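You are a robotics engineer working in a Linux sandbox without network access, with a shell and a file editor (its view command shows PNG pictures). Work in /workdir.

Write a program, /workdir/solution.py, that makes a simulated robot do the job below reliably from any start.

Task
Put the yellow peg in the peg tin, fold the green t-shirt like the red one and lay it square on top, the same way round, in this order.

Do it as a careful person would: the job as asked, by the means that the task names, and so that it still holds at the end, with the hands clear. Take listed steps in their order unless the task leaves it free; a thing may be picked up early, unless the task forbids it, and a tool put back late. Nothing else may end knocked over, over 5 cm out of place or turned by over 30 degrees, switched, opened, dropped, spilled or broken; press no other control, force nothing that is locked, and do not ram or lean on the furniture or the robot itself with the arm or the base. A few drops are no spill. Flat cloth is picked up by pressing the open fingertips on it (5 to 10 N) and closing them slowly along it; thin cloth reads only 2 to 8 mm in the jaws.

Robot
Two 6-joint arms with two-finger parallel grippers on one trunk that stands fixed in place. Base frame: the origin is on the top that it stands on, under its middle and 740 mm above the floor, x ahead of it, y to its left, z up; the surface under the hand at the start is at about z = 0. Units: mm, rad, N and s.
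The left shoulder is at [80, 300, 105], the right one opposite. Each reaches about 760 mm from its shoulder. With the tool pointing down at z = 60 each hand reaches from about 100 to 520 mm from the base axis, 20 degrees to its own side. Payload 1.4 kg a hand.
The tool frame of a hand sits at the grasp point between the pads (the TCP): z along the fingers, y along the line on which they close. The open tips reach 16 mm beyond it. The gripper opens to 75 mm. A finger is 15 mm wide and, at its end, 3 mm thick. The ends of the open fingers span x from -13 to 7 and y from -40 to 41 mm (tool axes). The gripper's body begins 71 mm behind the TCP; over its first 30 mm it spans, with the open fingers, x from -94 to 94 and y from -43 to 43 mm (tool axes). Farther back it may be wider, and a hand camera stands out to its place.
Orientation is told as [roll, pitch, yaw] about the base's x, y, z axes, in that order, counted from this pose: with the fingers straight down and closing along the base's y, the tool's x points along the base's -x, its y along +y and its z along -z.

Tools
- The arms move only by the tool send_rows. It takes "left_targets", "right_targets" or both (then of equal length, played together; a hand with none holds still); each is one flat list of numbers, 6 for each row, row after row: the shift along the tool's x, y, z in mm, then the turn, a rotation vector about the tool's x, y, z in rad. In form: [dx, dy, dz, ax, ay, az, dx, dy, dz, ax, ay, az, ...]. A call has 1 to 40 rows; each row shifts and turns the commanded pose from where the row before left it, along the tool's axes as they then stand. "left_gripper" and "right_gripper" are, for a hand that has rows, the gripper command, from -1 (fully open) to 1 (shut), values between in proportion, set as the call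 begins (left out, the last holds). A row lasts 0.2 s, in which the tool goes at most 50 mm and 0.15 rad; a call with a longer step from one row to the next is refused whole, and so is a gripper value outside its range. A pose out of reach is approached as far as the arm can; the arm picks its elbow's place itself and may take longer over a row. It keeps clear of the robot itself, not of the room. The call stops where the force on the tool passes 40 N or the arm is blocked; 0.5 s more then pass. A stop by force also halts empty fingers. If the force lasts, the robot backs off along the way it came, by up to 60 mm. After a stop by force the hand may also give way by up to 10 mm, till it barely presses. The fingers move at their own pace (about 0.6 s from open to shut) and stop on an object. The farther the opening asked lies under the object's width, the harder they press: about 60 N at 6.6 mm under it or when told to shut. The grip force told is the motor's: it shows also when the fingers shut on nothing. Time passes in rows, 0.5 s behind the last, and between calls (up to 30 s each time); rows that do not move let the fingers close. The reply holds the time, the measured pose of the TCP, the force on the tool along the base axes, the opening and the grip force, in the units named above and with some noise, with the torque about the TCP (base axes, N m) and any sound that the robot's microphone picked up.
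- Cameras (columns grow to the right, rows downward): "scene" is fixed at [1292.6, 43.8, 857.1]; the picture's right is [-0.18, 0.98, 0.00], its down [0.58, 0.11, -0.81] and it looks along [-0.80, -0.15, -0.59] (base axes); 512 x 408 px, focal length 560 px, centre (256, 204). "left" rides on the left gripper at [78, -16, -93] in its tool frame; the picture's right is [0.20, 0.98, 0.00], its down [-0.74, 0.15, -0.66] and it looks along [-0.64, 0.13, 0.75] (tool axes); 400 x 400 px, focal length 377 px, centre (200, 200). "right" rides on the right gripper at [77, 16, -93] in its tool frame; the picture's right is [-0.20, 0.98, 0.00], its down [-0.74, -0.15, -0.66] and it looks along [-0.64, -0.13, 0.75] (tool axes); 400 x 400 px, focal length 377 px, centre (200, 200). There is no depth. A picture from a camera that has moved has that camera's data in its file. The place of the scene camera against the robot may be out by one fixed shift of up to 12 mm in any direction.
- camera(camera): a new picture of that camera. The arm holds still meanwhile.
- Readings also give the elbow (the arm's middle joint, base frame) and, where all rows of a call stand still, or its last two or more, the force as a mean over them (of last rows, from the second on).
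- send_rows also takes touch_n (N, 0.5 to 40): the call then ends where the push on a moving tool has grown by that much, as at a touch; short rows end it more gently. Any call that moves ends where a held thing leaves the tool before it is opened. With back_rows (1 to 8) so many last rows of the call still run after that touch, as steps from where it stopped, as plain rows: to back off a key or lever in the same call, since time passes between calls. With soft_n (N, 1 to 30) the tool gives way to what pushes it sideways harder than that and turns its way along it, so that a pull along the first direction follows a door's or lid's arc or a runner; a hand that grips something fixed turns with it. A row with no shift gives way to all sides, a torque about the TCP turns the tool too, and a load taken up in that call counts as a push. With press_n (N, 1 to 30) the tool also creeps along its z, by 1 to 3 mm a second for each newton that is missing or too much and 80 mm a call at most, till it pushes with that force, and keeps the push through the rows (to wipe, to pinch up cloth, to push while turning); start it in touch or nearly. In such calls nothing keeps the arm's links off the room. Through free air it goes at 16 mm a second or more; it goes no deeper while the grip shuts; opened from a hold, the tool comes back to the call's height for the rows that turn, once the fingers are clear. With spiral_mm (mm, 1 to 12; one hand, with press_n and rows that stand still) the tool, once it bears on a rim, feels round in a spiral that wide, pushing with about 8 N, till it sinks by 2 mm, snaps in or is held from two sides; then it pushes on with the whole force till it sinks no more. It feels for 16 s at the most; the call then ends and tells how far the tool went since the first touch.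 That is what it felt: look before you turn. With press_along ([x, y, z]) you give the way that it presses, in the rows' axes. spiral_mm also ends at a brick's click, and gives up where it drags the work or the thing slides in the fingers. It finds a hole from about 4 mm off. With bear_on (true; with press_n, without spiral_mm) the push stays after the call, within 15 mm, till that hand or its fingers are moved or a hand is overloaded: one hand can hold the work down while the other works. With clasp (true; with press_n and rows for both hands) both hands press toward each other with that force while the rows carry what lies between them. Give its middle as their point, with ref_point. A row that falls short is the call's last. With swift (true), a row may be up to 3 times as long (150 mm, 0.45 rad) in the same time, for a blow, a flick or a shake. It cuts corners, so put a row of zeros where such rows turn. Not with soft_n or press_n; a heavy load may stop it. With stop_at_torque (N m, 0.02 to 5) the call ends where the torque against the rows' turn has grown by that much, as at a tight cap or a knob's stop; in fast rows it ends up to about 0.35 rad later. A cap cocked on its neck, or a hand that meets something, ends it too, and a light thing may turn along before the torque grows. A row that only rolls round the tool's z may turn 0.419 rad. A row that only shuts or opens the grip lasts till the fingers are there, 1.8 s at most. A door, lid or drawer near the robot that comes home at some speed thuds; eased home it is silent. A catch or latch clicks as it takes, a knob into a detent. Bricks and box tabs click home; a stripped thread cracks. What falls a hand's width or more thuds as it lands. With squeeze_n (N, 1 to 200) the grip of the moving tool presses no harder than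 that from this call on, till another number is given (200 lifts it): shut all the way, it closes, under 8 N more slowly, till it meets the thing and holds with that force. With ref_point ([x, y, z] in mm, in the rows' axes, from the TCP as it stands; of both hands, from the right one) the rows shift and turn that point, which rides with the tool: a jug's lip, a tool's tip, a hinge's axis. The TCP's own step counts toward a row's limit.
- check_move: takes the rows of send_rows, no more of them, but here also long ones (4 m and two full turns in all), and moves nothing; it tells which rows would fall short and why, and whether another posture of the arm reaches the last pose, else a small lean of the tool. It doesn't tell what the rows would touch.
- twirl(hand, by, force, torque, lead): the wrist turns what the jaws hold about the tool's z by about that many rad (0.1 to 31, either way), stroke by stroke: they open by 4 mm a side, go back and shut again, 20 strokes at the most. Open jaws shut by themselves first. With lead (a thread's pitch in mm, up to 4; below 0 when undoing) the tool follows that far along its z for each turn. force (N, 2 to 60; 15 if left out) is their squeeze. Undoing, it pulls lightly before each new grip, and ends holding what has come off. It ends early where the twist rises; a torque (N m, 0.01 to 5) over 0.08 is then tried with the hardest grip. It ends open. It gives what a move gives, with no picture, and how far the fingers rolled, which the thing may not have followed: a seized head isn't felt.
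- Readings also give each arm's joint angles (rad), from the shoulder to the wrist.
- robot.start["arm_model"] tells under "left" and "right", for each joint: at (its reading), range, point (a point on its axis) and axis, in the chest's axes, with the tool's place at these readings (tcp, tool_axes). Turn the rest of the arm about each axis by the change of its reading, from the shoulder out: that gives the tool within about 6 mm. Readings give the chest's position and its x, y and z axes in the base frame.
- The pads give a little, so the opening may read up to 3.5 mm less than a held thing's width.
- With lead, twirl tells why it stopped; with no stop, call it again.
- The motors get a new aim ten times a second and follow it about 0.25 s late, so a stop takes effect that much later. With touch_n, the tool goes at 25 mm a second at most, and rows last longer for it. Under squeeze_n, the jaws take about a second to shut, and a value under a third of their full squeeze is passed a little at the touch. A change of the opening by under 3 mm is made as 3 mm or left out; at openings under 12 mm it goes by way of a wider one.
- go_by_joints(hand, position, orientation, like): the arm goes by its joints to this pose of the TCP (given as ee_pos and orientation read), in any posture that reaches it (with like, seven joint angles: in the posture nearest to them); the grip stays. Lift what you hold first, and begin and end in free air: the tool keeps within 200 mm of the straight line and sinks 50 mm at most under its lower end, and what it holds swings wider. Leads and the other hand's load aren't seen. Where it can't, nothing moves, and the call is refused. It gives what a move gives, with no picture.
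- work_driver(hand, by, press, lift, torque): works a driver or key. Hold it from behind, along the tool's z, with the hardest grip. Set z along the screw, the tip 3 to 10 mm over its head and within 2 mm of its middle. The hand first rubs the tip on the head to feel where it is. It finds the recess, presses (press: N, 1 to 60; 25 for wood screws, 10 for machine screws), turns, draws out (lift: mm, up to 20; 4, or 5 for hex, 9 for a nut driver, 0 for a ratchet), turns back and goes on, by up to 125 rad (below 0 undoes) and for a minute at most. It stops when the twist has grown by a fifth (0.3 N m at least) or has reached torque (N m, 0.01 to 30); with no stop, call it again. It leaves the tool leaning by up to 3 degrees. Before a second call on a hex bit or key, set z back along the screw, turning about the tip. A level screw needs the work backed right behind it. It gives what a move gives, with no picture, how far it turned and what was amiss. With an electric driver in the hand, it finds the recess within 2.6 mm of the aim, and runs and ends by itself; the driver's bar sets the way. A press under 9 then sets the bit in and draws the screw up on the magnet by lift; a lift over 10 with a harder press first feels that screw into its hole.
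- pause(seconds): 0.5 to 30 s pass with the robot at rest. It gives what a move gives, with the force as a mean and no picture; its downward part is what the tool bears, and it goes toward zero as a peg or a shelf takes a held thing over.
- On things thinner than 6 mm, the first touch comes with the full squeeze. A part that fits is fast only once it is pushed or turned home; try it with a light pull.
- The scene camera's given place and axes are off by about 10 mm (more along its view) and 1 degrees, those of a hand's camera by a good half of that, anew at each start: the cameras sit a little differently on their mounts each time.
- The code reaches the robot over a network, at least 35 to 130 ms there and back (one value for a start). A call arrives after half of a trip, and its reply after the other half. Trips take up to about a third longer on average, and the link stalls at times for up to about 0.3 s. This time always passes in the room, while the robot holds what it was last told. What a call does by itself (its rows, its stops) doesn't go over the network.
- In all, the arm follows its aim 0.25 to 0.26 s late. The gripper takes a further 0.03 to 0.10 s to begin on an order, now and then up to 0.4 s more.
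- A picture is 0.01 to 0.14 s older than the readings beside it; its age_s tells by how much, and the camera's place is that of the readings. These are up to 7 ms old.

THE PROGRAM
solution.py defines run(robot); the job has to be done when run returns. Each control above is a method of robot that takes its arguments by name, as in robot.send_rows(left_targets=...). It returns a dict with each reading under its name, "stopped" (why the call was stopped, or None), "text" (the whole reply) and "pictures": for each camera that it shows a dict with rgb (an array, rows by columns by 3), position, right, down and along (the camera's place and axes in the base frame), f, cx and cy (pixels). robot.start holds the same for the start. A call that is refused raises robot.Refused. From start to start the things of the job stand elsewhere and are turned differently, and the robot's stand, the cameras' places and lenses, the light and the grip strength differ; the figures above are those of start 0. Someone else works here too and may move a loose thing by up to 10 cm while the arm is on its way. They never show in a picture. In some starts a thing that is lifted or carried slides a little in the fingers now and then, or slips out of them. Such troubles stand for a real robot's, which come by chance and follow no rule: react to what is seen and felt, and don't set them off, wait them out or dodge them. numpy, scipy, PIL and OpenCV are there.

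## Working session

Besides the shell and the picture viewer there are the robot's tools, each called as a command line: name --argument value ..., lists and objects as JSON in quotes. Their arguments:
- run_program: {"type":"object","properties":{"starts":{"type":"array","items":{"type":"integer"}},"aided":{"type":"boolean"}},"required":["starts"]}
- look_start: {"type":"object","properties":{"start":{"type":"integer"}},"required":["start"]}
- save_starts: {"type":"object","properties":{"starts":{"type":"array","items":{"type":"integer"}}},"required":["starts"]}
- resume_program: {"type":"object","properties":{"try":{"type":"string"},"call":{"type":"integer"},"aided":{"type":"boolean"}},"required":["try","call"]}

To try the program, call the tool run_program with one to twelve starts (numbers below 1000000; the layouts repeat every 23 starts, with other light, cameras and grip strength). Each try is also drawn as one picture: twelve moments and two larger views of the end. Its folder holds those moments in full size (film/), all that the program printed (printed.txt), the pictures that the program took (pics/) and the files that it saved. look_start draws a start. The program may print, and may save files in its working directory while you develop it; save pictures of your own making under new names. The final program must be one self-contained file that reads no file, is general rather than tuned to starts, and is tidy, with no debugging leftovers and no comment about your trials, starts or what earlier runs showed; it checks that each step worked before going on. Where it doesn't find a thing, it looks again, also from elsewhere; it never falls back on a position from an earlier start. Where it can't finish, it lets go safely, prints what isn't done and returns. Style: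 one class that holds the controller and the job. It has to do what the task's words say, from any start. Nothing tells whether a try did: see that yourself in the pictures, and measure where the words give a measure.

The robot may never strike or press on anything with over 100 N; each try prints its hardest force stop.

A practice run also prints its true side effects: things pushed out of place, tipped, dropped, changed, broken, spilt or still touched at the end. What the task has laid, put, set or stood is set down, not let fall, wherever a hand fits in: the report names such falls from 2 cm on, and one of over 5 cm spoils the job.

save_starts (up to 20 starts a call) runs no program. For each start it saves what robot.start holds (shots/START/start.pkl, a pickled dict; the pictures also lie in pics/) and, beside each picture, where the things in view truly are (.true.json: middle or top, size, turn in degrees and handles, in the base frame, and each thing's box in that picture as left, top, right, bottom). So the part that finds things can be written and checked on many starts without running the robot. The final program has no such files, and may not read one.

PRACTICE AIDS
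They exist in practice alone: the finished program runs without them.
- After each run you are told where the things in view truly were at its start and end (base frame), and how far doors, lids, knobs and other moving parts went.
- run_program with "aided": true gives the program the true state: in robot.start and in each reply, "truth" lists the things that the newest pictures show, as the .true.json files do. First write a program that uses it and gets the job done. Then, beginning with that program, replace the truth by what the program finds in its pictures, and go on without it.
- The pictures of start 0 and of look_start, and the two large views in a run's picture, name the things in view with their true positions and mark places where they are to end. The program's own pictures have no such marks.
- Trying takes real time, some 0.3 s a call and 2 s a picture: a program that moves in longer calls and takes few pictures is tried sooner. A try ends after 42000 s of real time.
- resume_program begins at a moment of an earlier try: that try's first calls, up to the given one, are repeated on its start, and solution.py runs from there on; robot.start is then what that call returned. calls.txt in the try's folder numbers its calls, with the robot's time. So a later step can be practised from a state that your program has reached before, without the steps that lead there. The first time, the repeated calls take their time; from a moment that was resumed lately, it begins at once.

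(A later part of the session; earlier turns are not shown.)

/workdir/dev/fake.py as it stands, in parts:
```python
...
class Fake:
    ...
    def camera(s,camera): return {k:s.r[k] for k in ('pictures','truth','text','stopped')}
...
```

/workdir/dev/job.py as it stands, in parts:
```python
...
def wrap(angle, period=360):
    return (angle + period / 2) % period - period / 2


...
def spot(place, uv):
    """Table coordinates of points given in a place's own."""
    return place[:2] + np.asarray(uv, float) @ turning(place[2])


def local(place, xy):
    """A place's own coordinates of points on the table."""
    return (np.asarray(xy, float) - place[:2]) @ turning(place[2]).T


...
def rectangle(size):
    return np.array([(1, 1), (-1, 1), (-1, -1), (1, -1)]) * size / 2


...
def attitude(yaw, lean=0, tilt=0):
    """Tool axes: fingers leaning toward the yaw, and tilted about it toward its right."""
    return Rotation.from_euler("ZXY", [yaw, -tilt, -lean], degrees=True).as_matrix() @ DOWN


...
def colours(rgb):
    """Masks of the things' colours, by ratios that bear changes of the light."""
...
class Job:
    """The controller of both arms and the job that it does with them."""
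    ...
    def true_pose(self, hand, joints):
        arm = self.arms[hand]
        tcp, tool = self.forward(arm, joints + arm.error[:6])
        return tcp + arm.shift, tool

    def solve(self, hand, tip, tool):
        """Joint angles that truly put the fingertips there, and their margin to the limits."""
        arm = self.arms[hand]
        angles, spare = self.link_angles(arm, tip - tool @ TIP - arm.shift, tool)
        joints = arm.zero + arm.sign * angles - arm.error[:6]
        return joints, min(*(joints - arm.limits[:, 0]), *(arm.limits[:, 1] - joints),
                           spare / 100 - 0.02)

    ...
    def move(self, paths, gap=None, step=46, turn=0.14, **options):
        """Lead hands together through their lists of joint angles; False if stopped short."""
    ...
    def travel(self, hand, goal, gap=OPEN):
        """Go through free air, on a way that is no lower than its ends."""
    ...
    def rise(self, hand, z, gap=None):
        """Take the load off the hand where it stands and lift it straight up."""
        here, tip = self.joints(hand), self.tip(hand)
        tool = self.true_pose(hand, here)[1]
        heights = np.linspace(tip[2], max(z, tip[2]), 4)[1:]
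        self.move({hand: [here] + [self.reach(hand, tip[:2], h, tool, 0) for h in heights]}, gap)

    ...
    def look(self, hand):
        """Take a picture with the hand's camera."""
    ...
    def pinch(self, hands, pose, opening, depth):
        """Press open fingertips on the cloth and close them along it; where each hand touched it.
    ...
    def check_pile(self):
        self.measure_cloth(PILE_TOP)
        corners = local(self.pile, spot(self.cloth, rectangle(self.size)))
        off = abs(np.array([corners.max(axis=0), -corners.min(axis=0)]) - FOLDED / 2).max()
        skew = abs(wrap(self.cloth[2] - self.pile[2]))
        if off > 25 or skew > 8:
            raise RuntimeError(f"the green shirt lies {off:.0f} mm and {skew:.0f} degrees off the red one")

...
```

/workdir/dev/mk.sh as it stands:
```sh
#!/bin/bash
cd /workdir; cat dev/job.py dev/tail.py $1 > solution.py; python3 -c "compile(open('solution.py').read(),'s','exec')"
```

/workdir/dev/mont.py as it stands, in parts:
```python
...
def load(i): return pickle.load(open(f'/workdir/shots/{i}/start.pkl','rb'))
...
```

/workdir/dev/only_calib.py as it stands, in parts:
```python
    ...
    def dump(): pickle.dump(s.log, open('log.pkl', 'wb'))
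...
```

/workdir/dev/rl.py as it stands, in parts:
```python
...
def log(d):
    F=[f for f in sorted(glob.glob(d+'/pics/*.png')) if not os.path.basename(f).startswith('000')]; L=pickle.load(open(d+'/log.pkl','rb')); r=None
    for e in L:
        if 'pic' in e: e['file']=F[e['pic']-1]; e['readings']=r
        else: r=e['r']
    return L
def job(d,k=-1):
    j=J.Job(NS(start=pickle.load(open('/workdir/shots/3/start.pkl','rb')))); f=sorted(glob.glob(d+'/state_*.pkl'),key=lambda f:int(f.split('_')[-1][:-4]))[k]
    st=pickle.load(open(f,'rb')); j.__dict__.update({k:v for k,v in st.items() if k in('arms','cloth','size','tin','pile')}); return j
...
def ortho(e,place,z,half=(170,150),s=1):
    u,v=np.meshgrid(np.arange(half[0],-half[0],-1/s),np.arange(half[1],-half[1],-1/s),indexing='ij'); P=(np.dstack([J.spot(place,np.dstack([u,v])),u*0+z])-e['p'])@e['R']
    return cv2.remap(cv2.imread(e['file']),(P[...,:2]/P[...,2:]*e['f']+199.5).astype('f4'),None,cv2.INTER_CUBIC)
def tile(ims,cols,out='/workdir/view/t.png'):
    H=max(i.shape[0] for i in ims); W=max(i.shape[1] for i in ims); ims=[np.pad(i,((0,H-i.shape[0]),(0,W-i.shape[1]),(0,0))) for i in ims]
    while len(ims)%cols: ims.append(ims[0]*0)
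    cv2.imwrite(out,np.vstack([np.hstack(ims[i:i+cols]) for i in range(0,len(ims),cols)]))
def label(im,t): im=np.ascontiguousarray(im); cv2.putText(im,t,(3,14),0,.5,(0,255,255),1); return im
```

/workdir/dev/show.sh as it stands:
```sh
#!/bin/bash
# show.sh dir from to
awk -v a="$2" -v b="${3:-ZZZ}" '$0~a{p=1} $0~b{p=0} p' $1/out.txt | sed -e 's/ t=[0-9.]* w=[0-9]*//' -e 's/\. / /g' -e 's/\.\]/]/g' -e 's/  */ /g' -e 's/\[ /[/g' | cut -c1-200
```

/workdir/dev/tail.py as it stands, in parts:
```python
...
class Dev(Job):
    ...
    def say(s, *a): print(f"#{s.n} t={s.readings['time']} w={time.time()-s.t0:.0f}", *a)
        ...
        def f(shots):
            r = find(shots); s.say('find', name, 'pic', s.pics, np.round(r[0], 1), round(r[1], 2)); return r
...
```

View /workdir/view/a.png

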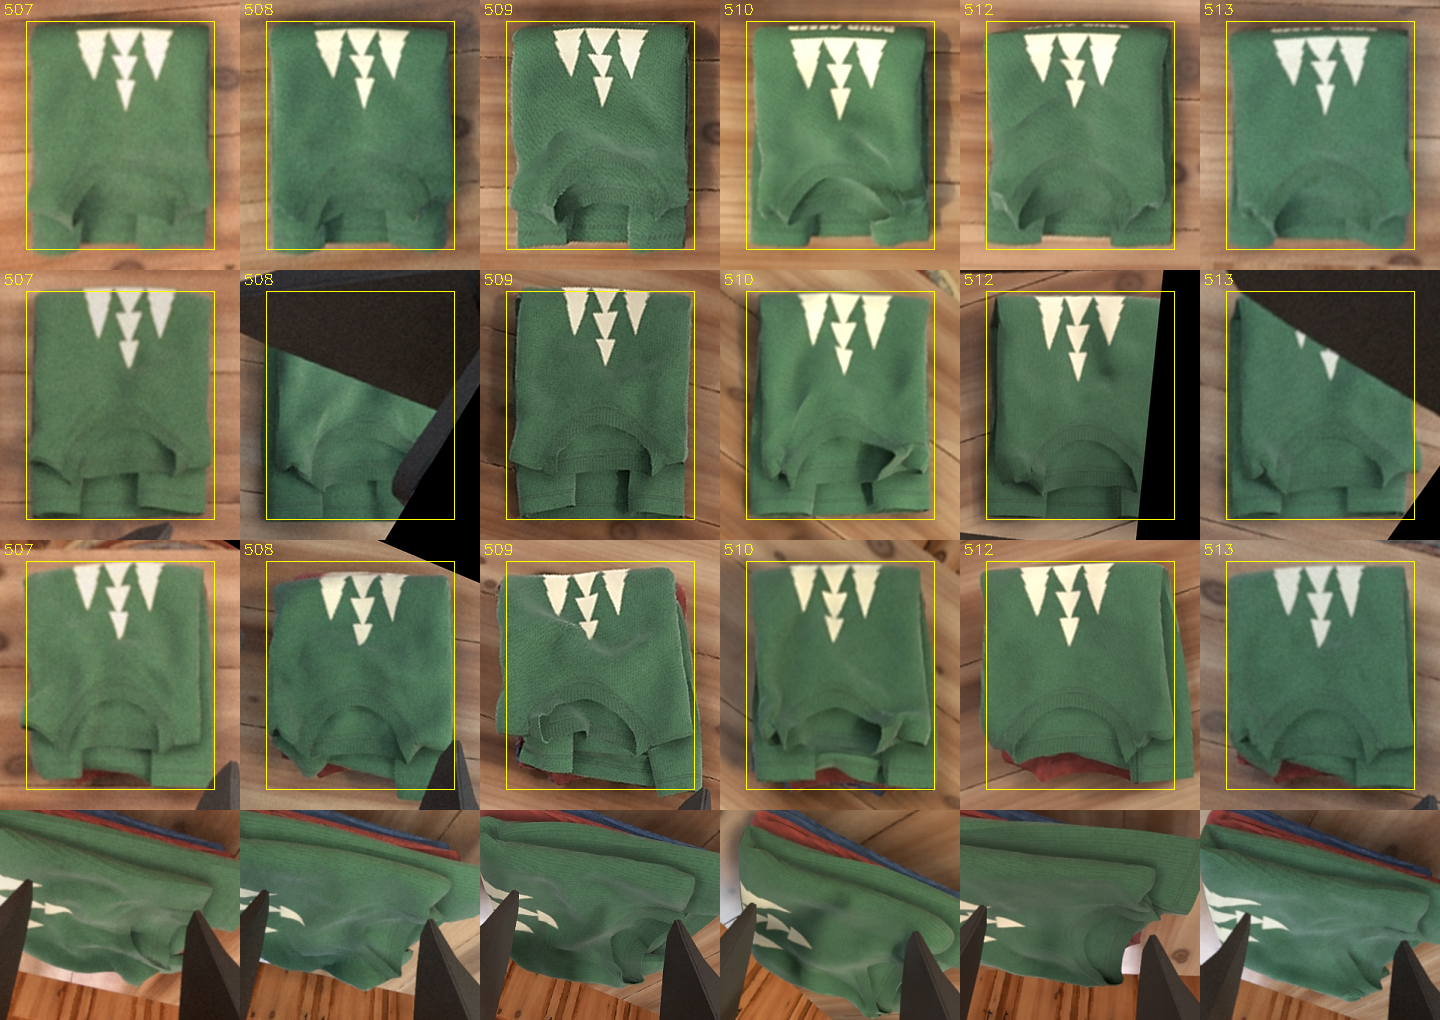

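View /workdir/view/b.png

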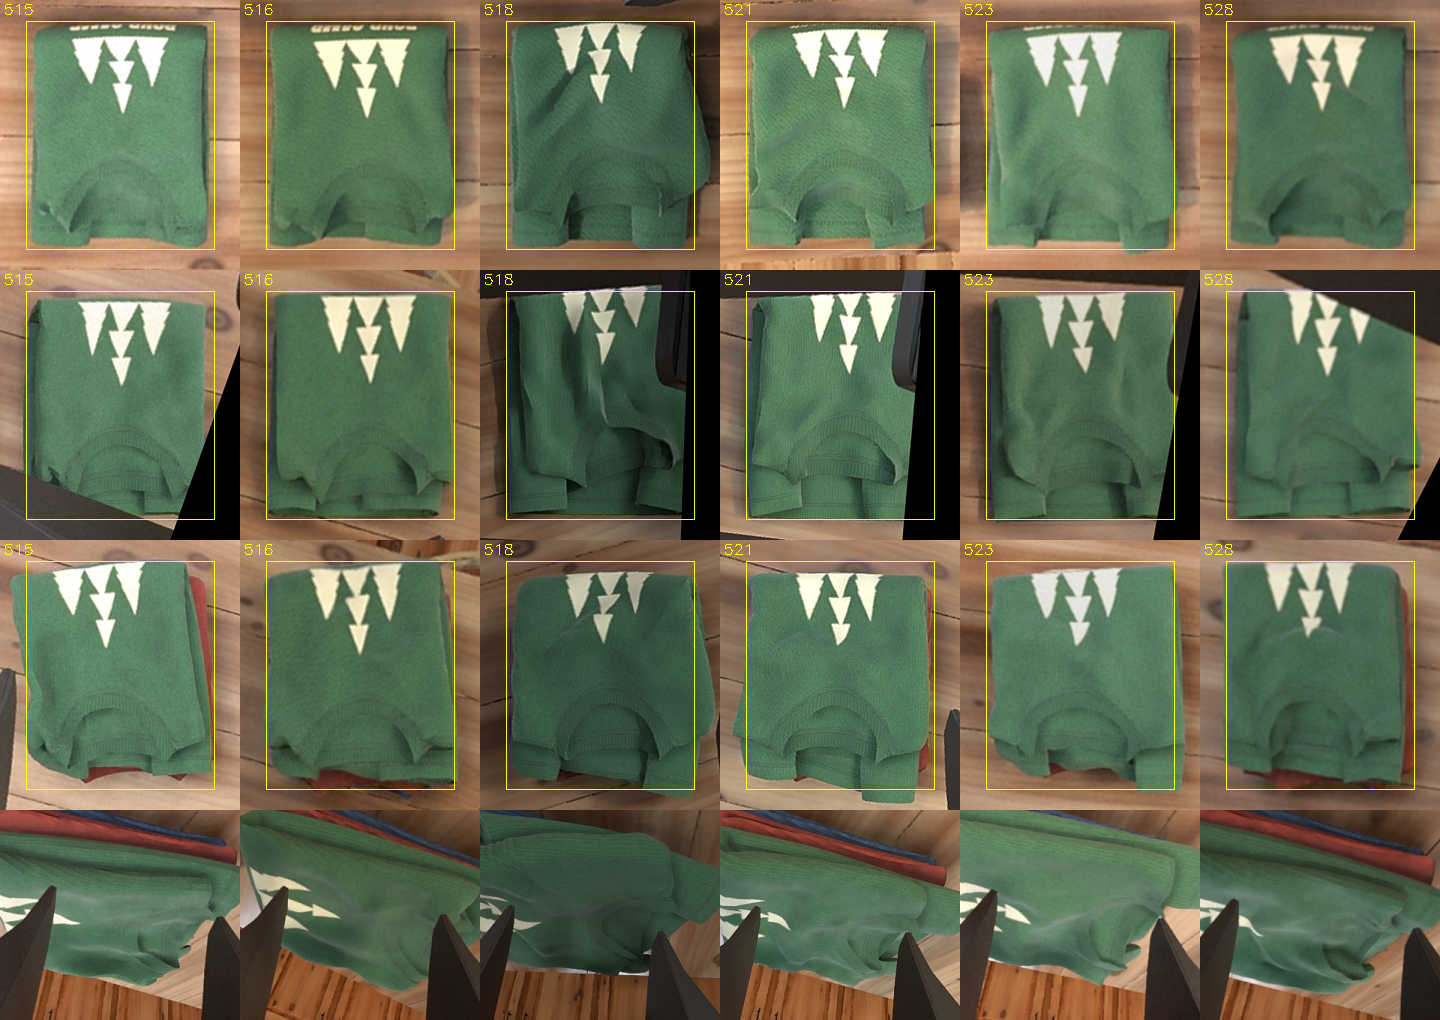

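```bash
cd /workdir/dev; ls ../runs/029_start512/state_* ../runs/029_start521/state_* ../runs/029_start508/state_*; ./show.sh ../runs/029_start512 "===== laying"; python3 - <<'EOF'
import pickle
L=pickle.load(open('/workdir/dev/layouts.pkl','rb')); print(L[6]['green t-shirt']); print(L[6]['folded red t-shirt'])
EOF
for n in 513 515 518; do echo == $n; grep -E '=====|sleeve|calib' ../runs/029_start$n/out.txt | cut -c1-110 | tr '\n' ';' | sed -e 's/w=[0-9]* //g'; echo; done
```

```text
../runs/029_start508/state_0.pkl
../runs/029_start508/state_106.pkl
../runs/029_start508/state_121.pkl
../runs/029_start508/state_127.pkl
../runs/029_start508/state_22.pkl
../runs/029_start508/state_47.pkl
../runs/029_start508/state_71.pkl
../runs/029_start508/state_95.pkl
../runs/029_start512/state_0.pkl
../runs/029_start512/state_102.pkl
../runs/029_start512/state_117.pkl
../runs/029_start512/state_123.pkl
../runs/029_start512/state_24.pkl
../runs/029_start512/state_45.pkl
../runs/029_start512/state_69.pkl
../runs/029_start512/state_93.pkl
../runs/029_start521/state_0.pkl
../runs/029_start521/state_106.pkl
../runs/029_start521/state_121.pkl
../runs/029_start521/state_127.pkl
../runs/029_start521/state_24.pkl
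../runs/029_start521/state_43.pkl
../runs/029_start521/state_71.pkl
../runs/029_start521/state_95.pkl
#117 ===== laying the shirt on the pile
#119 pinch left [314 309 7] err [3 1 10] F [2 1 8] gap 55.6
#120 pinch left [312 302 6] err [0 -6 10] F [-1 -0 6] gap 4.3
#121 draw_onto_pile left [383 497 66] err [-1 -1 8] F [-3 -3 0] gap 4.2
#122 draw_onto_pile left [394 532 102] err [-1 0 -10] F [-1 0 -2] gap 30.2
#123 rise left [394 532 132] err [-0 -0 -8] F [4 2 0] gap 30.2
#123 ===== checking the pile
#125 find the folded shirt pic 35 [378.1 438 -16.1 191.1 196.1] 1
The peg is in the tin and the green shirt lies folded on the red one.
{'name': 'green t-shirt', 'centre': [461.0, 17.0, 2.0], 'corners': [[342.0, 267.0, 3.0], [350.0, -237.0, 3.0], [695.0, -146.0, 2.0], [690.0, 187.0, 2.0]], 'top_z': 8.0, 'own_corners': [[690.0, 187.0, 2.0], [695.0, -146.0, 2.0], [350.0, -237.0, 3.0], [342.0, 267.0, 3.0]], 'lies_open': 1.0, 'neck': [258.0, 14.0, 2.0], 'box': [0, 0, 137, 198]}
{'name': 'folded red t-shirt', 'centre': [366.0, 442.0, 31.0], 'size': [189.0, 229.0, 21.0], 'yaw': 70.0, 'tilt': 0, 'foot_top_z': [21.0, 42.0], 'box': [252, 0, 400, 240]}
== 513
#0 t=0.0 ===== looking over the table;#8 t=21.7 calib 0.8 [152.9 172.8  -1.2];#17 t=50.9 calib 1.0 [146.2 162.1  -1.9];#22 t=64.1 calib 0.8 [148.6 163.3  -1.8];#22 t=64.1 ===== putting the peg in the tin;#59 t=143.2 ===== folding the sides in;#63 t=153.4 sleeve [150.7 165.8  -2.3] other 166.4;#74 t=185.6 sleeve [147.3 145.1  -0.7] other 91.7;#85 t=215.5 ===== folding the shirt across;#111 t=269.8 ===== turning the shirt;#122 t=305.5 ===== lining the shirt up with the pile;#137 t=342.6 ===== laying the shirt on the pile;#143 t=359.4 ===== checking the pile;
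== 515
#0 t=0.0 ===== looking over the table;#8 t=20.6 calib 0.5 [125.  143.7  -2.8];#17 t=49.2 calib 0.6 [130.3 148.9  -3.6];#22 t=62.0 calib 0.9 [129.9 151.6  -3.1];#22 t=62.0 ===== putting the peg in the tin;#43 t=103.7 ===== folding the sides in;#47 t=113.0 sleeve [130.9 153.   -3.2] other 167.1;#60 t=154.5 sleeve [129.3 134.2  -2.4] other 88.3;#71 t=184.0 ===== folding the shirt across;#95 t=231.7 ===== turning the shirt;#114 t=280.5 ===== lining the shirt up with the pile;#145 t=348.9 ===== laying the shirt on the pile;#151 t=366.2 ===== checking the pile;
== 518
#0 t=0.0 ===== looking over the table;#8 t=21.4 calib 0.8 [152.8  44.4   2.9];#17 t=50.1 calib 0.9 [144.2  43.7   3.5];#22 t=63.2 calib 1.2 [143.9  39.9   3.9];#22 t=63.2 ===== putting the peg in the tin;#43 t=110.9 ===== folding the sides in;#47 t=120.3 sleeve [144.2  40.4   3.9] other 166.9;#58 t=146.2 sleeve [150.1  20.9   5.4] other 86.6;#71 t=188.4 ===== folding the shirt across;#111 t=266.9 ===== turning the shirt;#124 t=303.7 ===== lining the shirt up with the pile;#150 t=373.0 ===== laying the shirt on the pile;#156 t=388.6 ===== checking the pile;
```

```bash
cd /workdir/dev; ./show.sh ../runs/029_start513 "===== putting" "===== folding the sides" | cut -c1-110; echo; ./show.sh ../runs/029_start518 "===== folding the shirt across" "===== laying" | cut -c1-110
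```

```text
#22 ===== putting the peg in the tin
#24 find the peg tin pic 10 [328 -168 6] 1.07
#24 find the yellow peg pic 10 [520 -218 116] 1.16
#29 pick_peg right [527 -214 28] err [-1 2 2] F [3 0 2] gap 42.2
#30 pick_peg right [529 -216 5] err [0 2 2] F [3 1 1] gap 42.2
#31 pick_peg right [527 -216 3] err [-1 2 -0] F [-1 1 0] gap 15.6
#32 rise right [528 -216 53] err [0 -0 5] F [-3 -0 -1] gap 15.6
#33 set_peg_down right [302 -151 47] err [1 -1 -1] F [4 3 2] gap 15.6
#34 held tin [328 -150 6] 0.47
#35 set_peg_down right [524 -212 49] err [-4 4 0] F [-8 -0 -2] gap 15.6
#36 set_peg_down right [527 -214 2] err [-1 1 2] F [10 2 4] gap 15.6
#37 set_peg_down right [526 -214 1] err [-1 1 0] F [6 1 2] gap 28.5
#38 rise right [526 -214 103] err [-0 -0 -7] F [11 2 3] gap 28.5
#40 find the peg tin pic 14 [326 -168 6] 1.04
#40 find the yellow peg pic 14 [378 -50 64] 0.41
#42 find the yellow peg pic 15 [524 -218 116] 1.3
#47 pick_peg right [528 -210 29] err [0 2 3] F [3 1 1] gap 41.8
#48 pick_peg right [528 -212 3] err [-0 2 -0] F [6 1 1] gap 41.8
#49 pick_peg right [527 -212 0] err [-1 2 -3] F [2 1 0] gap 15.6
#50 rise right [528 -212 52] err [1 0 6] F [-8 -1 -2] gap 15.6
#51 set_peg_down right [300 -151 46] err [1 -1 -0] F [4 1 1] gap 15.6
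#52 held tin [328 -150 6] 0.44
#53 set_peg_down right [320 -145 47] err [-3 2 1] F [-3 -1 -2] gap 15.6
#54 set_peg_down right [328 -146 7] err [0 4 4] F [-0 0 2] gap 15.6
#55 set_peg_down right [328 -147 7] err [1 3 4] F [-0 1 1] gap 27.7
#56 rise right [328 -146 103] err [-0 1 -7] F [-0 -1 -2] gap 27.7
#58 find the peg tin pic 19 [326 -166 6] 1.08
#58 find the yellow peg pic 19 [328 -150 4] 1.22

#71 ===== folding the shirt across
#73 slide left [476 52 7] err [1 -0 13] F [2 -1 4] gap 75.1
#74 slide left [480 48 7] err [-12 8 13] F [3 -2 6] gap 75.1
#75 slide left [488 44 8] err [-16 13 14] F [-2 1 6] gap 75.1
#76 rise left [488 46 74] err [1 2 -6] F [4 -2 1] gap 75.1
#78 find the folded shirt pic 23 [362.6 50.7 3.8 421.7 171.9] 1
#80 neck left [139.5 35.7 3.8] None
#81 let_go left [161 167 124] err [-0 0 -0] F [0 0 0] gap 75.1
#82 rise left [161 166 130] err [-0 -1 -0] F [2 -1 2] gap 75.1
#83 let_go right [276 -405 312] err [0 0 0] F [2 2 -0] gap 74.5
#84 rise right [275 -405 312] err [-1 -0 -0] F [1 -0 1] gap 74.5
#87 find the folded shirt pic 25 [362.1 51.5 3.9 422.1 172.3] 1
#89 slide left [483 52 9] err [1 0 15] F [0 -0 4] gap 75.1
#90 slide left [485 50 8] err [-8 6 14] F [-8 5 2] gap 75.1
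#91 slide left [489 47 7] err [-10 10 13] F [-5 3 5] gap 75.1
#92 rise left [489 48 71] err [-0 1 -9] F [9 -4 3] gap 75.1
#94 find the folded shirt pic 26 [368.7 50.8 2.1 423.1 172.3] 1
#96 neck left [145.9 42.6 2.1] [5.8 10.2 -0.9]
#99 neck right [145.9 42.6 2.1] [5.7 14.2 -3 ]
#101 pinch_shoulders left [163 117 53] err [1 -1 3] F [4 -1 2] gap 45.9
#101 pinch_shoulders right [163 -20 55] err [0 -0 5] F [1 -1 -0] gap 45.6
#102 pinch left [162 117 9] err [-1 -1 12] F [-1 4 15] gap 45.9
#102 pinch right [162 -19 12] err [-1 1 14] F [2 -3 15] gap 45.6
#103 pinch left [166 107 9] err [3 -11 13] F [-2 2 9] gap 2.0
#103 pinch right [168 -9 12] err [5 11 15] F [0 -1 7] gap 3.1
#104 together left [451 127 74] err [-3 -4 1] F [-6 -0 -3] gap 2.0
#104 together right [456 -9 75] err [-2 3 3] F [-3 -1 -1] gap 3.1
#106 hem -11.6
#107 together left [496 129 25] err [-4 -4 3] F [-3 -1 -0] gap 2.0
#107 together right [501 -7 29] err [-4 3 7] F [-4 -1 1] gap 3.1
#108 together left [495 223 86] err [-1 -1 -4] F [6 -0 2] gap 20.1
#108 together right [510 -97 83] err [1 3 -7] F [11 3 3] gap 20.1
#111 find the folded shirt pic 31 [462.5 51.1 181.3 220.5 179 ] 1
#111 ===== turning the shirt
#113 find the red shirt pic 32 [362 496 -15] 0.87
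#115 find the red shirt pic 33 [364 494 -15] 1.09
#117 slide left [463 51 11] err [1 0 13] F [5 -4 6] gap 74.8
#118 slide left [394 140 6] err [-6 -10 8] F [3 -2 4] gap 74.5
#119 slide left [399 149 6] err [-6 -11 8] F [-3 -1 3] gap 74.8
#120 rise left [396 148 72] err [-4 -1 -8] F [-2 0 -2] gap 74.8
#122 find the folded shirt pic 34 [425.2 148.3 299.3 224.4 178.2] 0.99
#124 find the folded shirt pic 35 [423 146.1 298.8 224.9 179.4] 1
#124 ===== lining the shirt up with the pile
#126 find the red shirt pic 36 [364 496 -15] 0.92
#128 find the red shirt pic 37 [362 494 -15] 1.08
#130 slide left [425 147 9] err [2 1 11] F [3 -0 4] gap 74.8
#131 slide left [325 269 7] err [21 -7 9] F [3 -3 10] gap 74.5
#132 slide left [309 278 7] err [27 -6 9] F [2 -2 10] gap 74.5
#133 rise left [305 277 75] err [-4 -1 -5] F [-2 -1 -3] gap 74.8
#135 find the folded shirt pic 38 [317 275.3 348.5 220 183.5] 1
#137 find the red shirt pic 39 [364 494 -15] 0.91
#139 find the red shirt pic 40 [354 496 -15] 1.09
#141 slide left [319 275 7] err [2 0 9] F [4 1 8] gap 74.8
#142 slide left [315 277 7] err [19 -2 9] F [6 1 8] gap 74.8
#143 slide left [308 277 7] err [31 -4 9] F [5 1 10] gap 74.8
#144 rise left [305 277 74] err [-3 0 -6] F [-1 1 -3] gap 74.8
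#146 find the folded shirt pic 41 [309.7 275.4 346.7 219.6 183.7] 1
#148 find the red shirt pic 42 [364 496 -15] 0.91
#150 find the red shirt pic 43 [362 494 -15] 1.09
```

```bash
cd /workdir/dev; cat > exp_land_base.py <<'EOF'
START = re.search(r'start(\d+)', os.getcwd()).group(1)
RESUME = sorted(__import__('glob').glob('/workdir/runs/%s_start%s/state_*.pkl' % (BATCH, START)), key=lambda f: int(f.split('_')[-1][:-4]))[-2]
def draw(self, attempt):
    hand, opening = "left", 56
    across = np.r_[self.pile[:2], wrap(self.pile[2], 180)]
    packet = np.r_[spot(self.cloth, (GRIP_U, 0)), wrap(self.cloth[2], 180)]
    grip = spot(packet, (0, self.size[1] / 2 - 12))
    grip_u, grip_v = local(across, grip)
    end = self.size[1] / 2 - 36
    way = WAY(grip_u, grip_v, end)
    eu, ev, ez, el = way[-1]
    away = [(eu, ev + on, ez + up, el) for on, up in ((3, 0), (10, 0), (25, 2), (35, 14), (35, 54))]
    def tilted(tip, heading, lean, most, least=-40):
        for tilt in range(most, least, -1):
            joints, margin = self.solve(hand, tip, attitude(heading, lean, tilt))
            if margin > 0.06:
                return joints
    def over_pile(u, v, z, more, lean, least=-40):
        return tilted(np.r_[spot(across, (u, v)), z], across[2], lean + more, 15 if v < -100 else TILT, least)
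    def at_grip(_, z):
        return tilted(np.r_[grip, z + 7], packet[2], lean, 15 + 2 * attempt)
    lean = next((lean for least in (-5, -15, -25, -35) for lean in range(LEAN, 45, 2)
                 if all(over_pile(*point, lean, least) is not None for point in way + away)), None)
    self.say('lean', lean)
    if WATCH:
        arm = self.arms['right']; target = np.r_[spot(across, (-70, 20)), 80]; eye = np.array([215, 170, 130.])
        def cost(j):
            tcp, tool = self.true_pose('right', j); lens = tcp + tool @ arm.lens; ray = (target - lens) / np.linalg.norm(target - lens)
            return np.sum((lens - eye) ** 2) / 10 + 30000 * np.sum((ray - tool @ arm.lens_axes @ (0, -.2, 1) / np.hypot(.2, 1)) ** 2) + max(0, 110 - tcp[2]) ** 2
        watch = min((minimize(cost, [-1.2, .5, 1.3, b, 1.57, r], bounds=arm.limits + (.08, -.08)) for r in (-2, 0, 2) for b in (0, 1)), key=lambda r: r.fun).x
    self.travel(hand, at_grip(hand, 75), opening)
    self.pinch([hand], at_grip, opening, -10 - 3 * attempt)
    if WATCH:
        self.move({hand: [over_pile(*point, lean) for point in way[:WATCH]]}, step=33)
        self.travel('right', watch); self.look('right'); self.robot.camera(camera='scene')
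        for point in way[WATCH:]:
            self.move({hand: [over_pile(*point, lean)]}, step=33); self.look('right'); self.robot.camera(camera='scene')
    else:
        self.move({hand: [over_pile(*point, lean) for point in way]}, step=33)
    self.move({hand: [over_pile(*point, lean) for point in away]}, 30)
    self.rise(hand, 140)
    if WATCH: self.look('right')
    return True
Job.draw_onto_pile = draw
Job.withdraw = lambda s: None
def check(s):
    try: Job.check_pile(s)
    finally: pickle.dump(dict(cloth=s.cloth, size=s.size, pile=s.pile), open('end.pkl', 'wb'))
Dev.check_pile = check
EOF
cat > xl.sh <<'EOF'
#!/bin/bash
# xl.sh 'python settings'
cd /workdir; { echo "BATCH='029'; GRIP_U=-5; WATCH=0; TILT=10; LEAN=0"; echo "WAY=lambda gu,gv,e:[(gu,gv+10,35,0),(0,-115,130,0),(0,-60,148,0),(0,-15,170,0),(0,10,165,0),(0,35,140,0),(0,e-5,100,0),(0,e,58,0)]"; echo "$1"; cat dev/exp_land_base.py; } > dev/exp_land.py; dev/mk.sh dev/exp_land.py
EOF
chmod +x xl.sh; ./xl.sh "WATCH=4; WAY=lambda gu,gv,e:[(gu,gv+10,35,0),(0,-115,130,0),(0,-60,148,0),(0,-15,170,0),(0,10,165,0),(0,35,140,0),(0,e-12,120,0),(0,e-5,100,0),(0,e-2,80,0),(0,e,58,0)]"
python3 - <<'EOF'
from rl import *
from scipy.optimize import minimize
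import coll
self=job('../runs/029_start512',-2); across=np.r_[self.pile[:2],J.wrap(self.pile[2],180)]
arm = self.arms['right']; target = np.r_[J.spot(across, (-70, 20)), 80]; eye = np.array([215, 170, 130.])
def cost(j):
    tcp, tool = self.true_pose('right', j); lens = tcp + tool @ arm.lens; ray = (target - lens) / np.linalg.norm(target - lens)
    return np.sum((lens - eye) ** 2) / 10 + 30000 * np.sum((ray - tool @ arm.lens_axes @ (0, -.2, 1) / np.hypot(.2, 1)) ** 2) + max(0, 110 - tcp[2]) ** 2
w = min((minimize(cost, [-1.2, .5, 1.3, b, 1.57, r], bounds=arm.limits + (.08, -.08)) for r in (-2, 0, 2) for b in (0, 1)), key=lambda r: r.fun)
tcp,tool=self.true_pose('right',w.x); print(w.fun,w.x.round(2),tcp.round(),(tcp+tool@arm.lens).round(),tool.round(2)); print(arm.limits)
EOF
```

```text
1.3111409946834105e-08 [ 1.49  0.78  1.34 -0.05  2.2  -1.15] [229. 292. 123.] [215. 170. 130.] [[ 0.67 -0.35  0.65]
 [-0.73 -0.15  0.67]
 [-0.13 -0.93 -0.35]]
[[-2.58309  3.01942]
 [-1.53589  2.05949]
 [ 0.03491  3.05433]
 [-1.53589  1.53589]
 [ 0.03491  3.10669]
 [-2.05949  2.05949]]
```

```bash
cd /workdir/dev; sed -i 's/eye = np.array(\[215, 170, 130.\])/eye = np.array([190, 140, 135.])/' exp_land_base.py; ./xl.sh "WATCH=4; WAY=lambda gu,gv,e:[(gu,gv+10,35,0),(0,-115,130,0),(0,-60,148,0),(0,-15,170,0),(0,10,165,0),(0,35,140,0),(0,e-12,120,0),(0,e-5,100,0),(0,e-2,80,0),(0,e,58,0)]"
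```

```text
(no output)
```

resume_program --try "029_start512" --call 117

```text
start 512: the program ran to its end; ended at 308 s after 6 calls; force stops 0; side effects: camp tee is still touched; picture: runs/030_start512/film.png
truly, at the start (base frame, mm): yellow peg middle [498.0, -290.0, 8.0], turned -80.0 degrees; camp tin top [359.0, -364.0, 4.0], turned 106.0 degrees; green t-shirt middle [461.0, 17.0, 2.0], its own corners (two of the hem, then the upper outer ends) [[690.0, 187.0, 2.0], [695.0, -146.0, 2.0], [350.0, -237.0, 3.0], [342.0, 267.0, 3.0]], the middle of its top edge [258.0, 14.0, 2.0], 100% lying open; peg tin middle [359.0, -364.0, 18.0], turned 106.0 degrees; dolly peg middle [358.0, -384.0, 12.0], turned 16.0 degrees; dolly peg middle [375.0, -399.0, 12.0], turned -164.0 degrees; folded red t-shirt middle [366.0, 442.0, 31.0], turned 70.0 degrees; folded blue t-shirt middle [371.0, 447.0, 10.0], turned 68.0 degrees
truly, at the end (base frame, mm): yellow peg middle [356.0, -345.0, 12.0], turned 15.0 degrees; camp tin top [359.0, -364.0, 4.0], turned 106.0 degrees; green t-shirt middle [363.0, 387.0, 100.0], its own corners (two of the hem, then the upper outer ends) [[237.0, 398.0, 60.0], [300.0, 459.0, 92.0], [334.0, 356.0, 55.0], [347.0, 419.0, 153.0]], the middle of its top edge [282.0, 421.0, 102.0], 17% lying open; folded red t-shirt middle [366.0, 442.0, 31.0], turned 70.0 degrees; folded blue t-shirt middle [371.0, 447.0, 10.0], turned 68.0 degrees
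```

```bash
cd /workdir; cat runs/030_start512/out.txt | cut -c1-250; cat runs/030_start512/printed.txt | tail -5; ls runs/030_start512/pics
```

```text
#117 t=291.6 w=0 ===== laying the shirt on the pile
#117 t=291.6 w=0 lean 8
#119 t=298.3 w=40 pinch left [314. 309.   7.] err [ 2.  1. 10.] F [0. 0. 8.] gap 55.5
#120 t=300.0 w=93 pinch left [312. 302.   7.] err [ 0. -6. 10.] F [1. 0. 8.] gap 4.8
#121 t=302.6 w=161 draw left [359. 425. 167.] err [-2. -7. -3.] F [-1. -1. -2.] gap 4.7
#122 t=307.1 w=255 travel right [250. 263. 124.] err [ 34. -10.  12.] F [-0. -5.  2.] gap 74.6
#122 t=307.1 w=255 !! None ['right hand out of reach, approached as far as the arm can: row 20 (row 20: the arm would meet the other arm; short by 37.0 mm and 0.07 rad)']
#123 t=307.9 w=271 travel right [250. 263. 124.] err [ 34. -10.  12.] F [ 0. -4.  2.] gap 74.6
#123 t=307.9 w=271 !! None ['right hand out of reach, approached as far as the arm can: row 1 (row 1: the arm would meet the other arm; short by 38.0 mm and 0.07 rad)']
Stopped: the right arm is blocked on its way. Not done: laying the shirt on the pile, checking the pile.
147_left.json
147_left.png
```

```bash
cd /workdir/dev; sed -i 's/eye = np.array(\[190, 140, 135.\])/eye = np.array([215, 85, 135.])/' exp_land_base.py; ./xl.sh "WATCH=4; WAY=lambda gu,gv,e:[(gu,gv+10,35,0),(0,-115,130,0),(0,-60,148,0),(0,-15,170,0),(0,10,165,0),(0,35,140,0),(0,e-12,120,0),(0,e-5,100,0),(0,e-2,80,0),(0,e,58,0)]"
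```

```text
(no output)
```

resume_program --try "029_start512" --call 117

```text
start 512: the program ran to its end; ended at 322 s after 30 calls; force stops 0; side effects: none; picture: runs/031_start512/film.png
truly, at the start (base frame, mm): yellow peg middle [498.0, -290.0, 8.0], turned -80.0 degrees; camp tin top [359.0, -364.0, 4.0], turned 106.0 degrees; green t-shirt middle [461.0, 17.0, 2.0], its own corners (two of the hem, then the upper outer ends) [[690.0, 187.0, 2.0], [695.0, -146.0, 2.0], [350.0, -237.0, 3.0], [342.0, 267.0, 3.0]], the middle of its top edge [258.0, 14.0, 2.0], 100% lying open; peg tin middle [359.0, -364.0, 18.0], turned 106.0 degrees; dolly peg middle [358.0, -384.0, 12.0], turned 16.0 degrees; dolly peg middle [375.0, -399.0, 12.0], turned -164.0 degrees; folded red t-shirt middle [366.0, 442.0, 31.0], turned 70.0 degrees; folded blue t-shirt middle [371.0, 447.0, 10.0], turned 68.0 degrees
truly, at the end (base frame, mm): yellow peg middle [356.0, -345.0, 12.0], turned 15.0 degrees; camp tin top [359.0, -364.0, 4.0], turned 106.0 degrees; green t-shirt middle [376.0, 433.0, 55.0], its own corners (two of the hem, then the upper outer ends) [[244.0, 418.0, 61.0], [311.0, 491.0, 43.0], [340.0, 382.0, 55.0], [367.0, 489.0, 54.0]], the middle of its top edge [294.0, 463.0, 65.0], 26% lying open; folded red t-shirt middle [366.0, 442.0, 31.0], turned 70.0 degrees; folded blue t-shirt middle [371.0, 447.0, 10.0], turned 68.0 degrees
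```

```bash
cd /workdir; d=$(ls -d runs/0* | tail -1); cat $d/out.txt | cut -c1-200; ls $d/pics | grep png | tr '\n' ' '
```

```text
#117 t=291.6 w=0 ===== laying the shirt on the pile
#117 t=291.6 w=0 lean 8
#119 t=298.1 w=37 pinch left [314. 309.   7.] err [ 2.  1. 10.] F [1. 0. 8.] gap 55.5
#120 t=300.6 w=95 pinch left [313. 302.   6.] err [ 1. -6. 10.] F [-1. -0.  7.] gap 4.3
#121 t=303.2 w=159 draw left [359. 425. 167.] err [-3. -7. -3.] F [-0. -0. -2.] gap 4.2
#125 t=309.6 w=287 draw left [364. 448. 161.] err [-5. -8. -4.] F [-4. -2. -4.] gap 4.2
#128 t=310.7 w=312 draw left [372. 472. 138.] err [-5. -7. -2.] F [-3. -3. -3.] gap 4.2
#131 t=311.5 w=334 draw left [378. 481. 117.] err [-2. -6. -3.] F [-2. -2. -1.] gap 4.2
#134 t=312.4 w=356 draw left [381. 489. 100.] err [-1. -4.  0.] F [-2. -2. -0.] gap 4.2
#137 t=313.2 w=377 draw left [385. 496.  85.] err [ 1. -1.  5.] F [-4. -5. -1.] gap 4.2
#140 t=314.1 w=398 draw left [386. 497.  64.] err [ 2. -1.  6.] F [-1.  0.  2.] gap 4.2
#143 t=315.7 w=436 draw left [395. 532. 102.] err [ -1.   1. -10.] F [ 0.  1. -2.] gap 30.2
#144 t=317.1 w=445 rise left [395. 531. 137.] err [ 0. -1. -3.] F [5. 4. 3.] gap 30.2
#145 t=317.1 w=446 ===== checking the pile
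#147 t=322.3 w=464 find the folded shirt pic 16 [381.7 438.5 -28.7 204.8 206.3] 1
Stopped: the green shirt lies 29 mm and 10 degrees off the red one. Not done: checking the pile.
148_left.png 155_right.png 156_scene.png 158_right.png 159_scene.png 161_right.png 162_scene.png 164_right.png 165_scene.png 167_right.png 168_scene.png 170_right.png 171_scene.png 173_right.png 174_scene.png 177_right.png 179_left.png 
```

```bash
cd /workdir/dev; python3 - <<'EOF'
from rl import *
d='../runs/031_start512'
R=sorted(glob.glob(d+'/pics/*_right.png')); 
ims=[cv2.resize(cv2.imread(f)[40:260,70:330],(416,352),interpolation=cv2.INTER_CUBIC) for f in R]
tile(ims,4)
EOF
```

```text
(no output)
```

View /workdir/view/t.png

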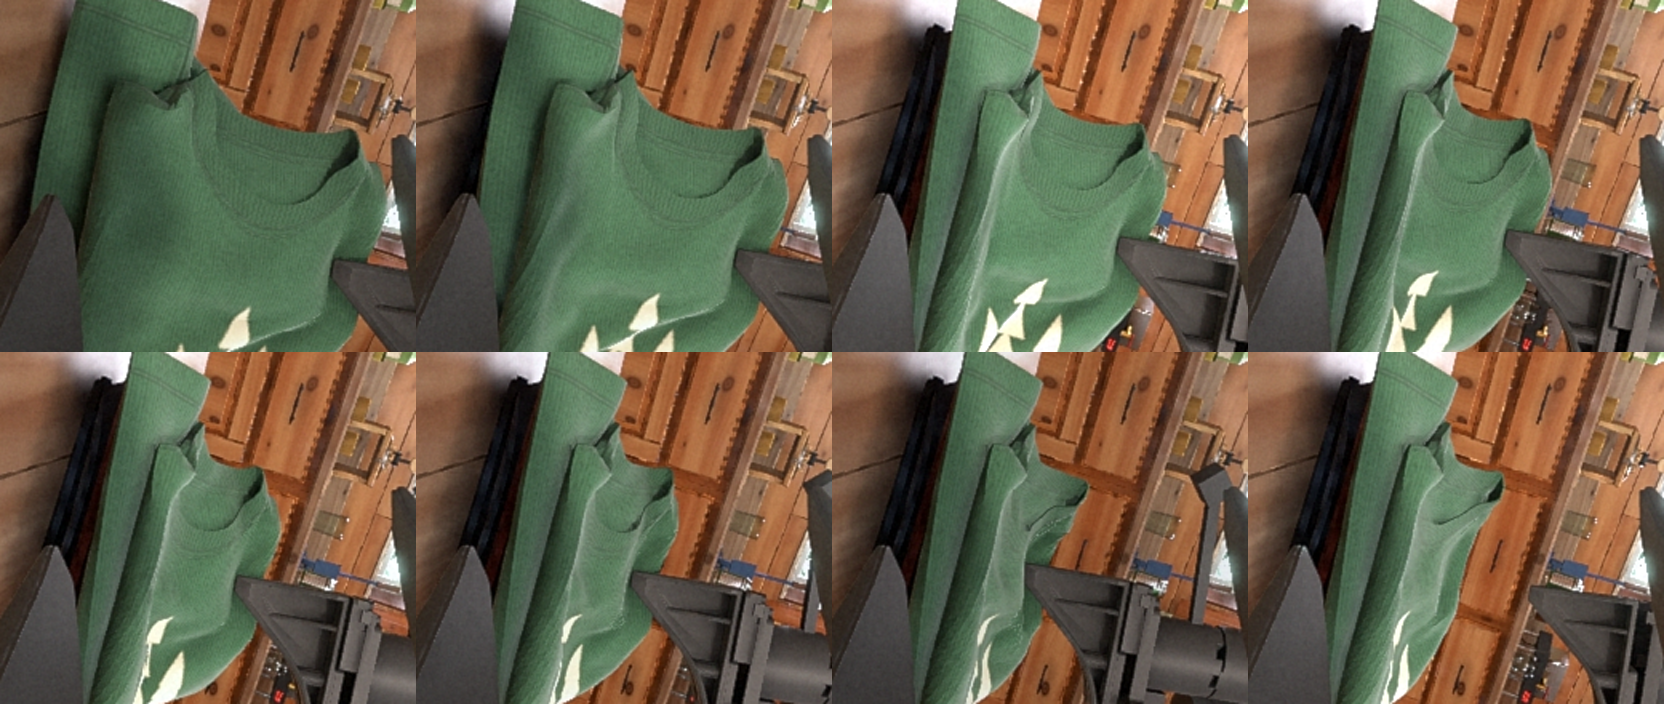

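```bash
cd /workdir/dev; cat > ends.py <<'EOF'
"""ortho of the end picture of runs, with length profile"""
from rl import *
ims=[]
for d in sys.argv[1:]:
    L=log(d); END=pickle.load(open(d+'/end.pkl','rb')); p=END['pile']; e=[e for e in L if 'p' in e and e['stage']=='checking the pile'][-1]
    im=ortho(e,p,55,(140,125),1.4); m=J.colours(im[...,::-1].astype('f4'))['green'].astype('u1'); m=cv2.morphologyEx(m,cv2.MORPH_CLOSE,np.ones((5,5),'u1'))
    cs=max(cv2.findContours(m,0,1)[0],key=len)[:,0]; u,v=140-cs[:,1]/1.4,125-cs[:,0]/1.4; c=END['cloth']; vc=(v.max()+v.min())/2
    prof=[(int(u[abs(v-vc-k)<6].max()),int(u[abs(v-vc-k)<6].min())) for k in (70,35,0,-35,-70)]
    print(d[-12:],'off',J.local(p,c[:2]).round(),round(J.wrap(c[2]-p[2])),END['size'].round(),'v',int(v.max()),int(v.min()),'prof',prof,'len',[a-b for a,b in prof])
    cv2.rectangle(im,(int((125-94)*1.4),int((140-114)*1.4)),(int((125+94)*1.4),int((140+114)*1.4)),(0,255,255),1); ims.append(label(im,d[-12:]))
tile(ims,min(4,len(ims)))
EOF
./xl.sh "WAY=lambda gu,gv,e:[(gu,gv+10,35,0),(0,-115,130,0),(0,-60,148,0),(0,-15,170,0),(0,10,165,0),(-15,35,148,0),(-35,e-12,130,0),(-20,e-7,105,0),(8,e-2,78,0),(0,e,56,0)]"
```

```text
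(no output)
```

resume_program --try "029_start512" --call 117

```text
start 512: the program ran to its end; ended at 312 s after 8 calls; force stops 0; side effects: none; picture: runs/032_start512/film.png
truly, at the start (base frame, mm): yellow peg middle [498.0, -290.0, 8.0], turned -80.0 degrees; camp tin top [359.0, -364.0, 4.0], turned 106.0 degrees; green t-shirt middle [461.0, 17.0, 2.0], its own corners (two of the hem, then the upper outer ends) [[690.0, 187.0, 2.0], [695.0, -146.0, 2.0], [350.0, -237.0, 3.0], [342.0, 267.0, 3.0]], the middle of its top edge [258.0, 14.0, 2.0], 100% lying open; peg tin middle [359.0, -364.0, 18.0], turned 106.0 degrees; dolly peg middle [358.0, -384.0, 12.0], turned 16.0 degrees; dolly peg middle [375.0, -399.0, 12.0], turned -164.0 degrees; folded red t-shirt middle [366.0, 442.0, 31.0], turned 70.0 degrees; folded blue t-shirt middle [371.0, 447.0, 10.0], turned 68.0 degrees
truly, at the end (base frame, mm): yellow peg middle [356.0, -345.0, 12.0], turned 15.0 degrees; camp tin top [359.0, -364.0, 4.0], turned 106.0 degrees; green t-shirt middle [368.0, 457.0, 56.0], its own corners (two of the hem, then the upper outer ends) [[238.0, 434.0, 55.0], [279.0, 516.0, 44.0], [336.0, 403.0, 55.0], [364.0, 496.0, 67.0]], the middle of its top edge [294.0, 475.0, 53.0], 25% lying open; dolly peg middle [358.0, -384.0, 12.0], turned 16.0 degrees; peg tin middle [359.0, -364.0, 18.0], turned 106.0 degrees; dolly peg middle [375.0, -399.0, 12.0], turned -164.0 degrees; folded red t-shirt middle [366.0, 442.0, 31.0], turned 70.0 degrees; folded blue t-shirt middle [371.0, 447.0, 10.0], turned 68.0 degrees
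```

```bash
cd /workdir/dev; ./xl.sh "GRIP_U=10; WAY=lambda gu,gv,e:[(gu,gv+10,35,0),(-20,-115,130,0),(-15,-60,148,0),(-12,-15,170,0),(-10,10,165,0),(-5,35,140,0),(8,e-5,100,0),(15,e,58,0)]"
```

```text
(no output)
```

resume_program --try "029_start512" --call 117

```text
start 512: the program ran to its end; ended at 312 s after 8 calls; force stops 0; side effects: none; picture: runs/033_start512/film.png
truly, at the start (base frame, mm): yellow peg middle [498.0, -290.0, 8.0], turned -80.0 degrees; camp tin top [359.0, -364.0, 4.0], turned 106.0 degrees; green t-shirt middle [461.0, 17.0, 2.0], its own corners (two of the hem, then the upper outer ends) [[690.0, 187.0, 2.0], [695.0, -146.0, 2.0], [350.0, -237.0, 3.0], [342.0, 267.0, 3.0]], the middle of its top edge [258.0, 14.0, 2.0], 100% lying open; peg tin middle [359.0, -364.0, 18.0], turned 106.0 degrees; dolly peg middle [358.0, -384.0, 12.0], turned 16.0 degrees; dolly peg middle [375.0, -399.0, 12.0], turned -164.0 degrees; folded red t-shirt middle [366.0, 442.0, 31.0], turned 70.0 degrees; folded blue t-shirt middle [371.0, 447.0, 10.0], turned 68.0 degrees
truly, at the end (base frame, mm): yellow peg middle [356.0, -345.0, 12.0], turned 15.0 degrees; camp tin top [359.0, -364.0, 4.0], turned 106.0 degrees; green t-shirt middle [365.0, 442.0, 55.0], its own corners (two of the hem, then the upper outer ends) [[232.0, 437.0, 55.0], [293.0, 498.0, 43.0], [327.0, 391.0, 55.0], [358.0, 492.0, 60.0]], the middle of its top edge [285.0, 475.0, 66.0], 26% lying open; dolly peg middle [358.0, -384.0, 12.0], turned 16.0 degrees; peg tin middle [359.0, -364.0, 18.0], turned 106.0 degrees; dolly peg middle [375.0, -399.0, 12.0], turned -164.0 degrees; folded red t-shirt middle [366.0, 442.0, 31.0], turned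 70.0 degrees; folded blue t-shirt middle [371.0, 447.0, 10.0], turned 68.0 degrees
```

```bash
cd /workdir/dev; ./xl.sh "LEAN=28; WAY=lambda gu,gv,e:[(gu,gv+10,35,0),(0,-115,130,-8),(0,-60,148,-16),(0,-15,170,-20),(0,10,165,-22),(0,35,140,-28),(0,e-5,100,-35),(0,e,70,-25),(0,e,58,-5)]"
```

```text
(no output)
```

resume_program --try "029_start512" --call 117

```text
start 512: the program ran to its end; ended at 312 s after 8 calls; force stops 0; side effects: none; picture: runs/034_start512/film.png
truly, at the start (base frame, mm): yellow peg middle [498.0, -290.0, 8.0], turned -80.0 degrees; camp tin top [359.0, -364.0, 4.0], turned 106.0 degrees; green t-shirt middle [461.0, 17.0, 2.0], its own corners (two of the hem, then the upper outer ends) [[690.0, 187.0, 2.0], [695.0, -146.0, 2.0], [350.0, -237.0, 3.0], [342.0, 267.0, 3.0]], the middle of its top edge [258.0, 14.0, 2.0], 100% lying open; peg tin middle [359.0, -364.0, 18.0], turned 106.0 degrees; dolly peg middle [358.0, -384.0, 12.0], turned 16.0 degrees; dolly peg middle [375.0, -399.0, 12.0], turned -164.0 degrees; folded red t-shirt middle [366.0, 442.0, 31.0], turned 70.0 degrees; folded blue t-shirt middle [371.0, 447.0, 10.0], turned 68.0 degrees
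truly, at the end (base frame, mm): yellow peg middle [356.0, -345.0, 12.0], turned 15.0 degrees; camp tin top [359.0, -364.0, 4.0], turned 106.0 degrees; green t-shirt middle [353.0, 441.0, 54.0], its own corners (two of the hem, then the upper outer ends) [[227.0, 473.0, 45.0], [312.0, 522.0, 43.0], [301.0, 401.0, 55.0], [357.0, 494.0, 55.0]], the middle of its top edge [284.0, 496.0, 62.0], 25% lying open; dolly peg middle [358.0, -384.0, 12.0], turned 16.0 degrees; peg tin middle [359.0, -364.0, 18.0], turned 106.0 degrees; dolly peg middle [375.0, -399.0, 12.0], turned -164.0 degrees; folded red t-shirt middle [366.0, 442.0, 31.0], turned 70.0 degrees; folded blue t-shirt middle [371.0, 447.0, 10.0], turned 68.0 degrees
```

```bash
cd /workdir/dev; python3 ends.py ../runs/029_start512 ../runs/03[2-4]_start512; grep -h "lean\|pinch" ../runs/03[2-4]*/out.txt | cut -c1-120
```

```text
029_start512 off [14. -4.] 3 [191. 196.] v 98 -112 prof [(105, -86), (105, -79), (106, -82), (111, -92), (110, -105)] len [191, 184, 188, 203, 215]
#117 t=291.6 w=0 lean 8
#119 t=297.9 w=32 pinch left [314. 309.   7.] err [ 2.  1. 10.] F [2. 0. 8.] gap 55.5
#120 t=299.6 w=74 pinch left [313. 303.   7.] err [ 1. -5. 11.] F [-2. -1.  7.] gap 4.7
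#117 t=291.6 w=0 lean 6
#119 t=297.8 w=35 pinch left [328. 304.   6.] err [2. 1. 9.] F [2. 0. 7.] gap 55.5
#120 t=299.6 w=78 pinch left [328. 297.   6.] err [ 2. -6. 10.] F [ 0. -0.  6.] gap 4.3
#117 t=291.6 w=0 lean 30
#119 t=297.8 w=35 pinch left [314. 309.  11.] err [ 2.  1. 14.] F [-3.  2. 15.] gap 55.2
#120 t=299.6 w=79 pinch left [320. 304.   9.] err [ 9. -4. 13.] F [-2.  2.  9.] gap 4.2Traceback (most recent call last):
  File "/workdir/dev/ends.py", line 8, in <module>
    prof=[(int(u[abs(v-vc-k)<6].max()),int(u[abs(v-vc-k)<6].min())) for k in (70,35,0,-35,-70)]
               ~~~~~~~~~~~~~~~~~~~~^^
    return umr_maximum(a, axis, None, out, keepdims, initial, where)
ValueError: zero-size array to reduction operation maximum which has no identity
```

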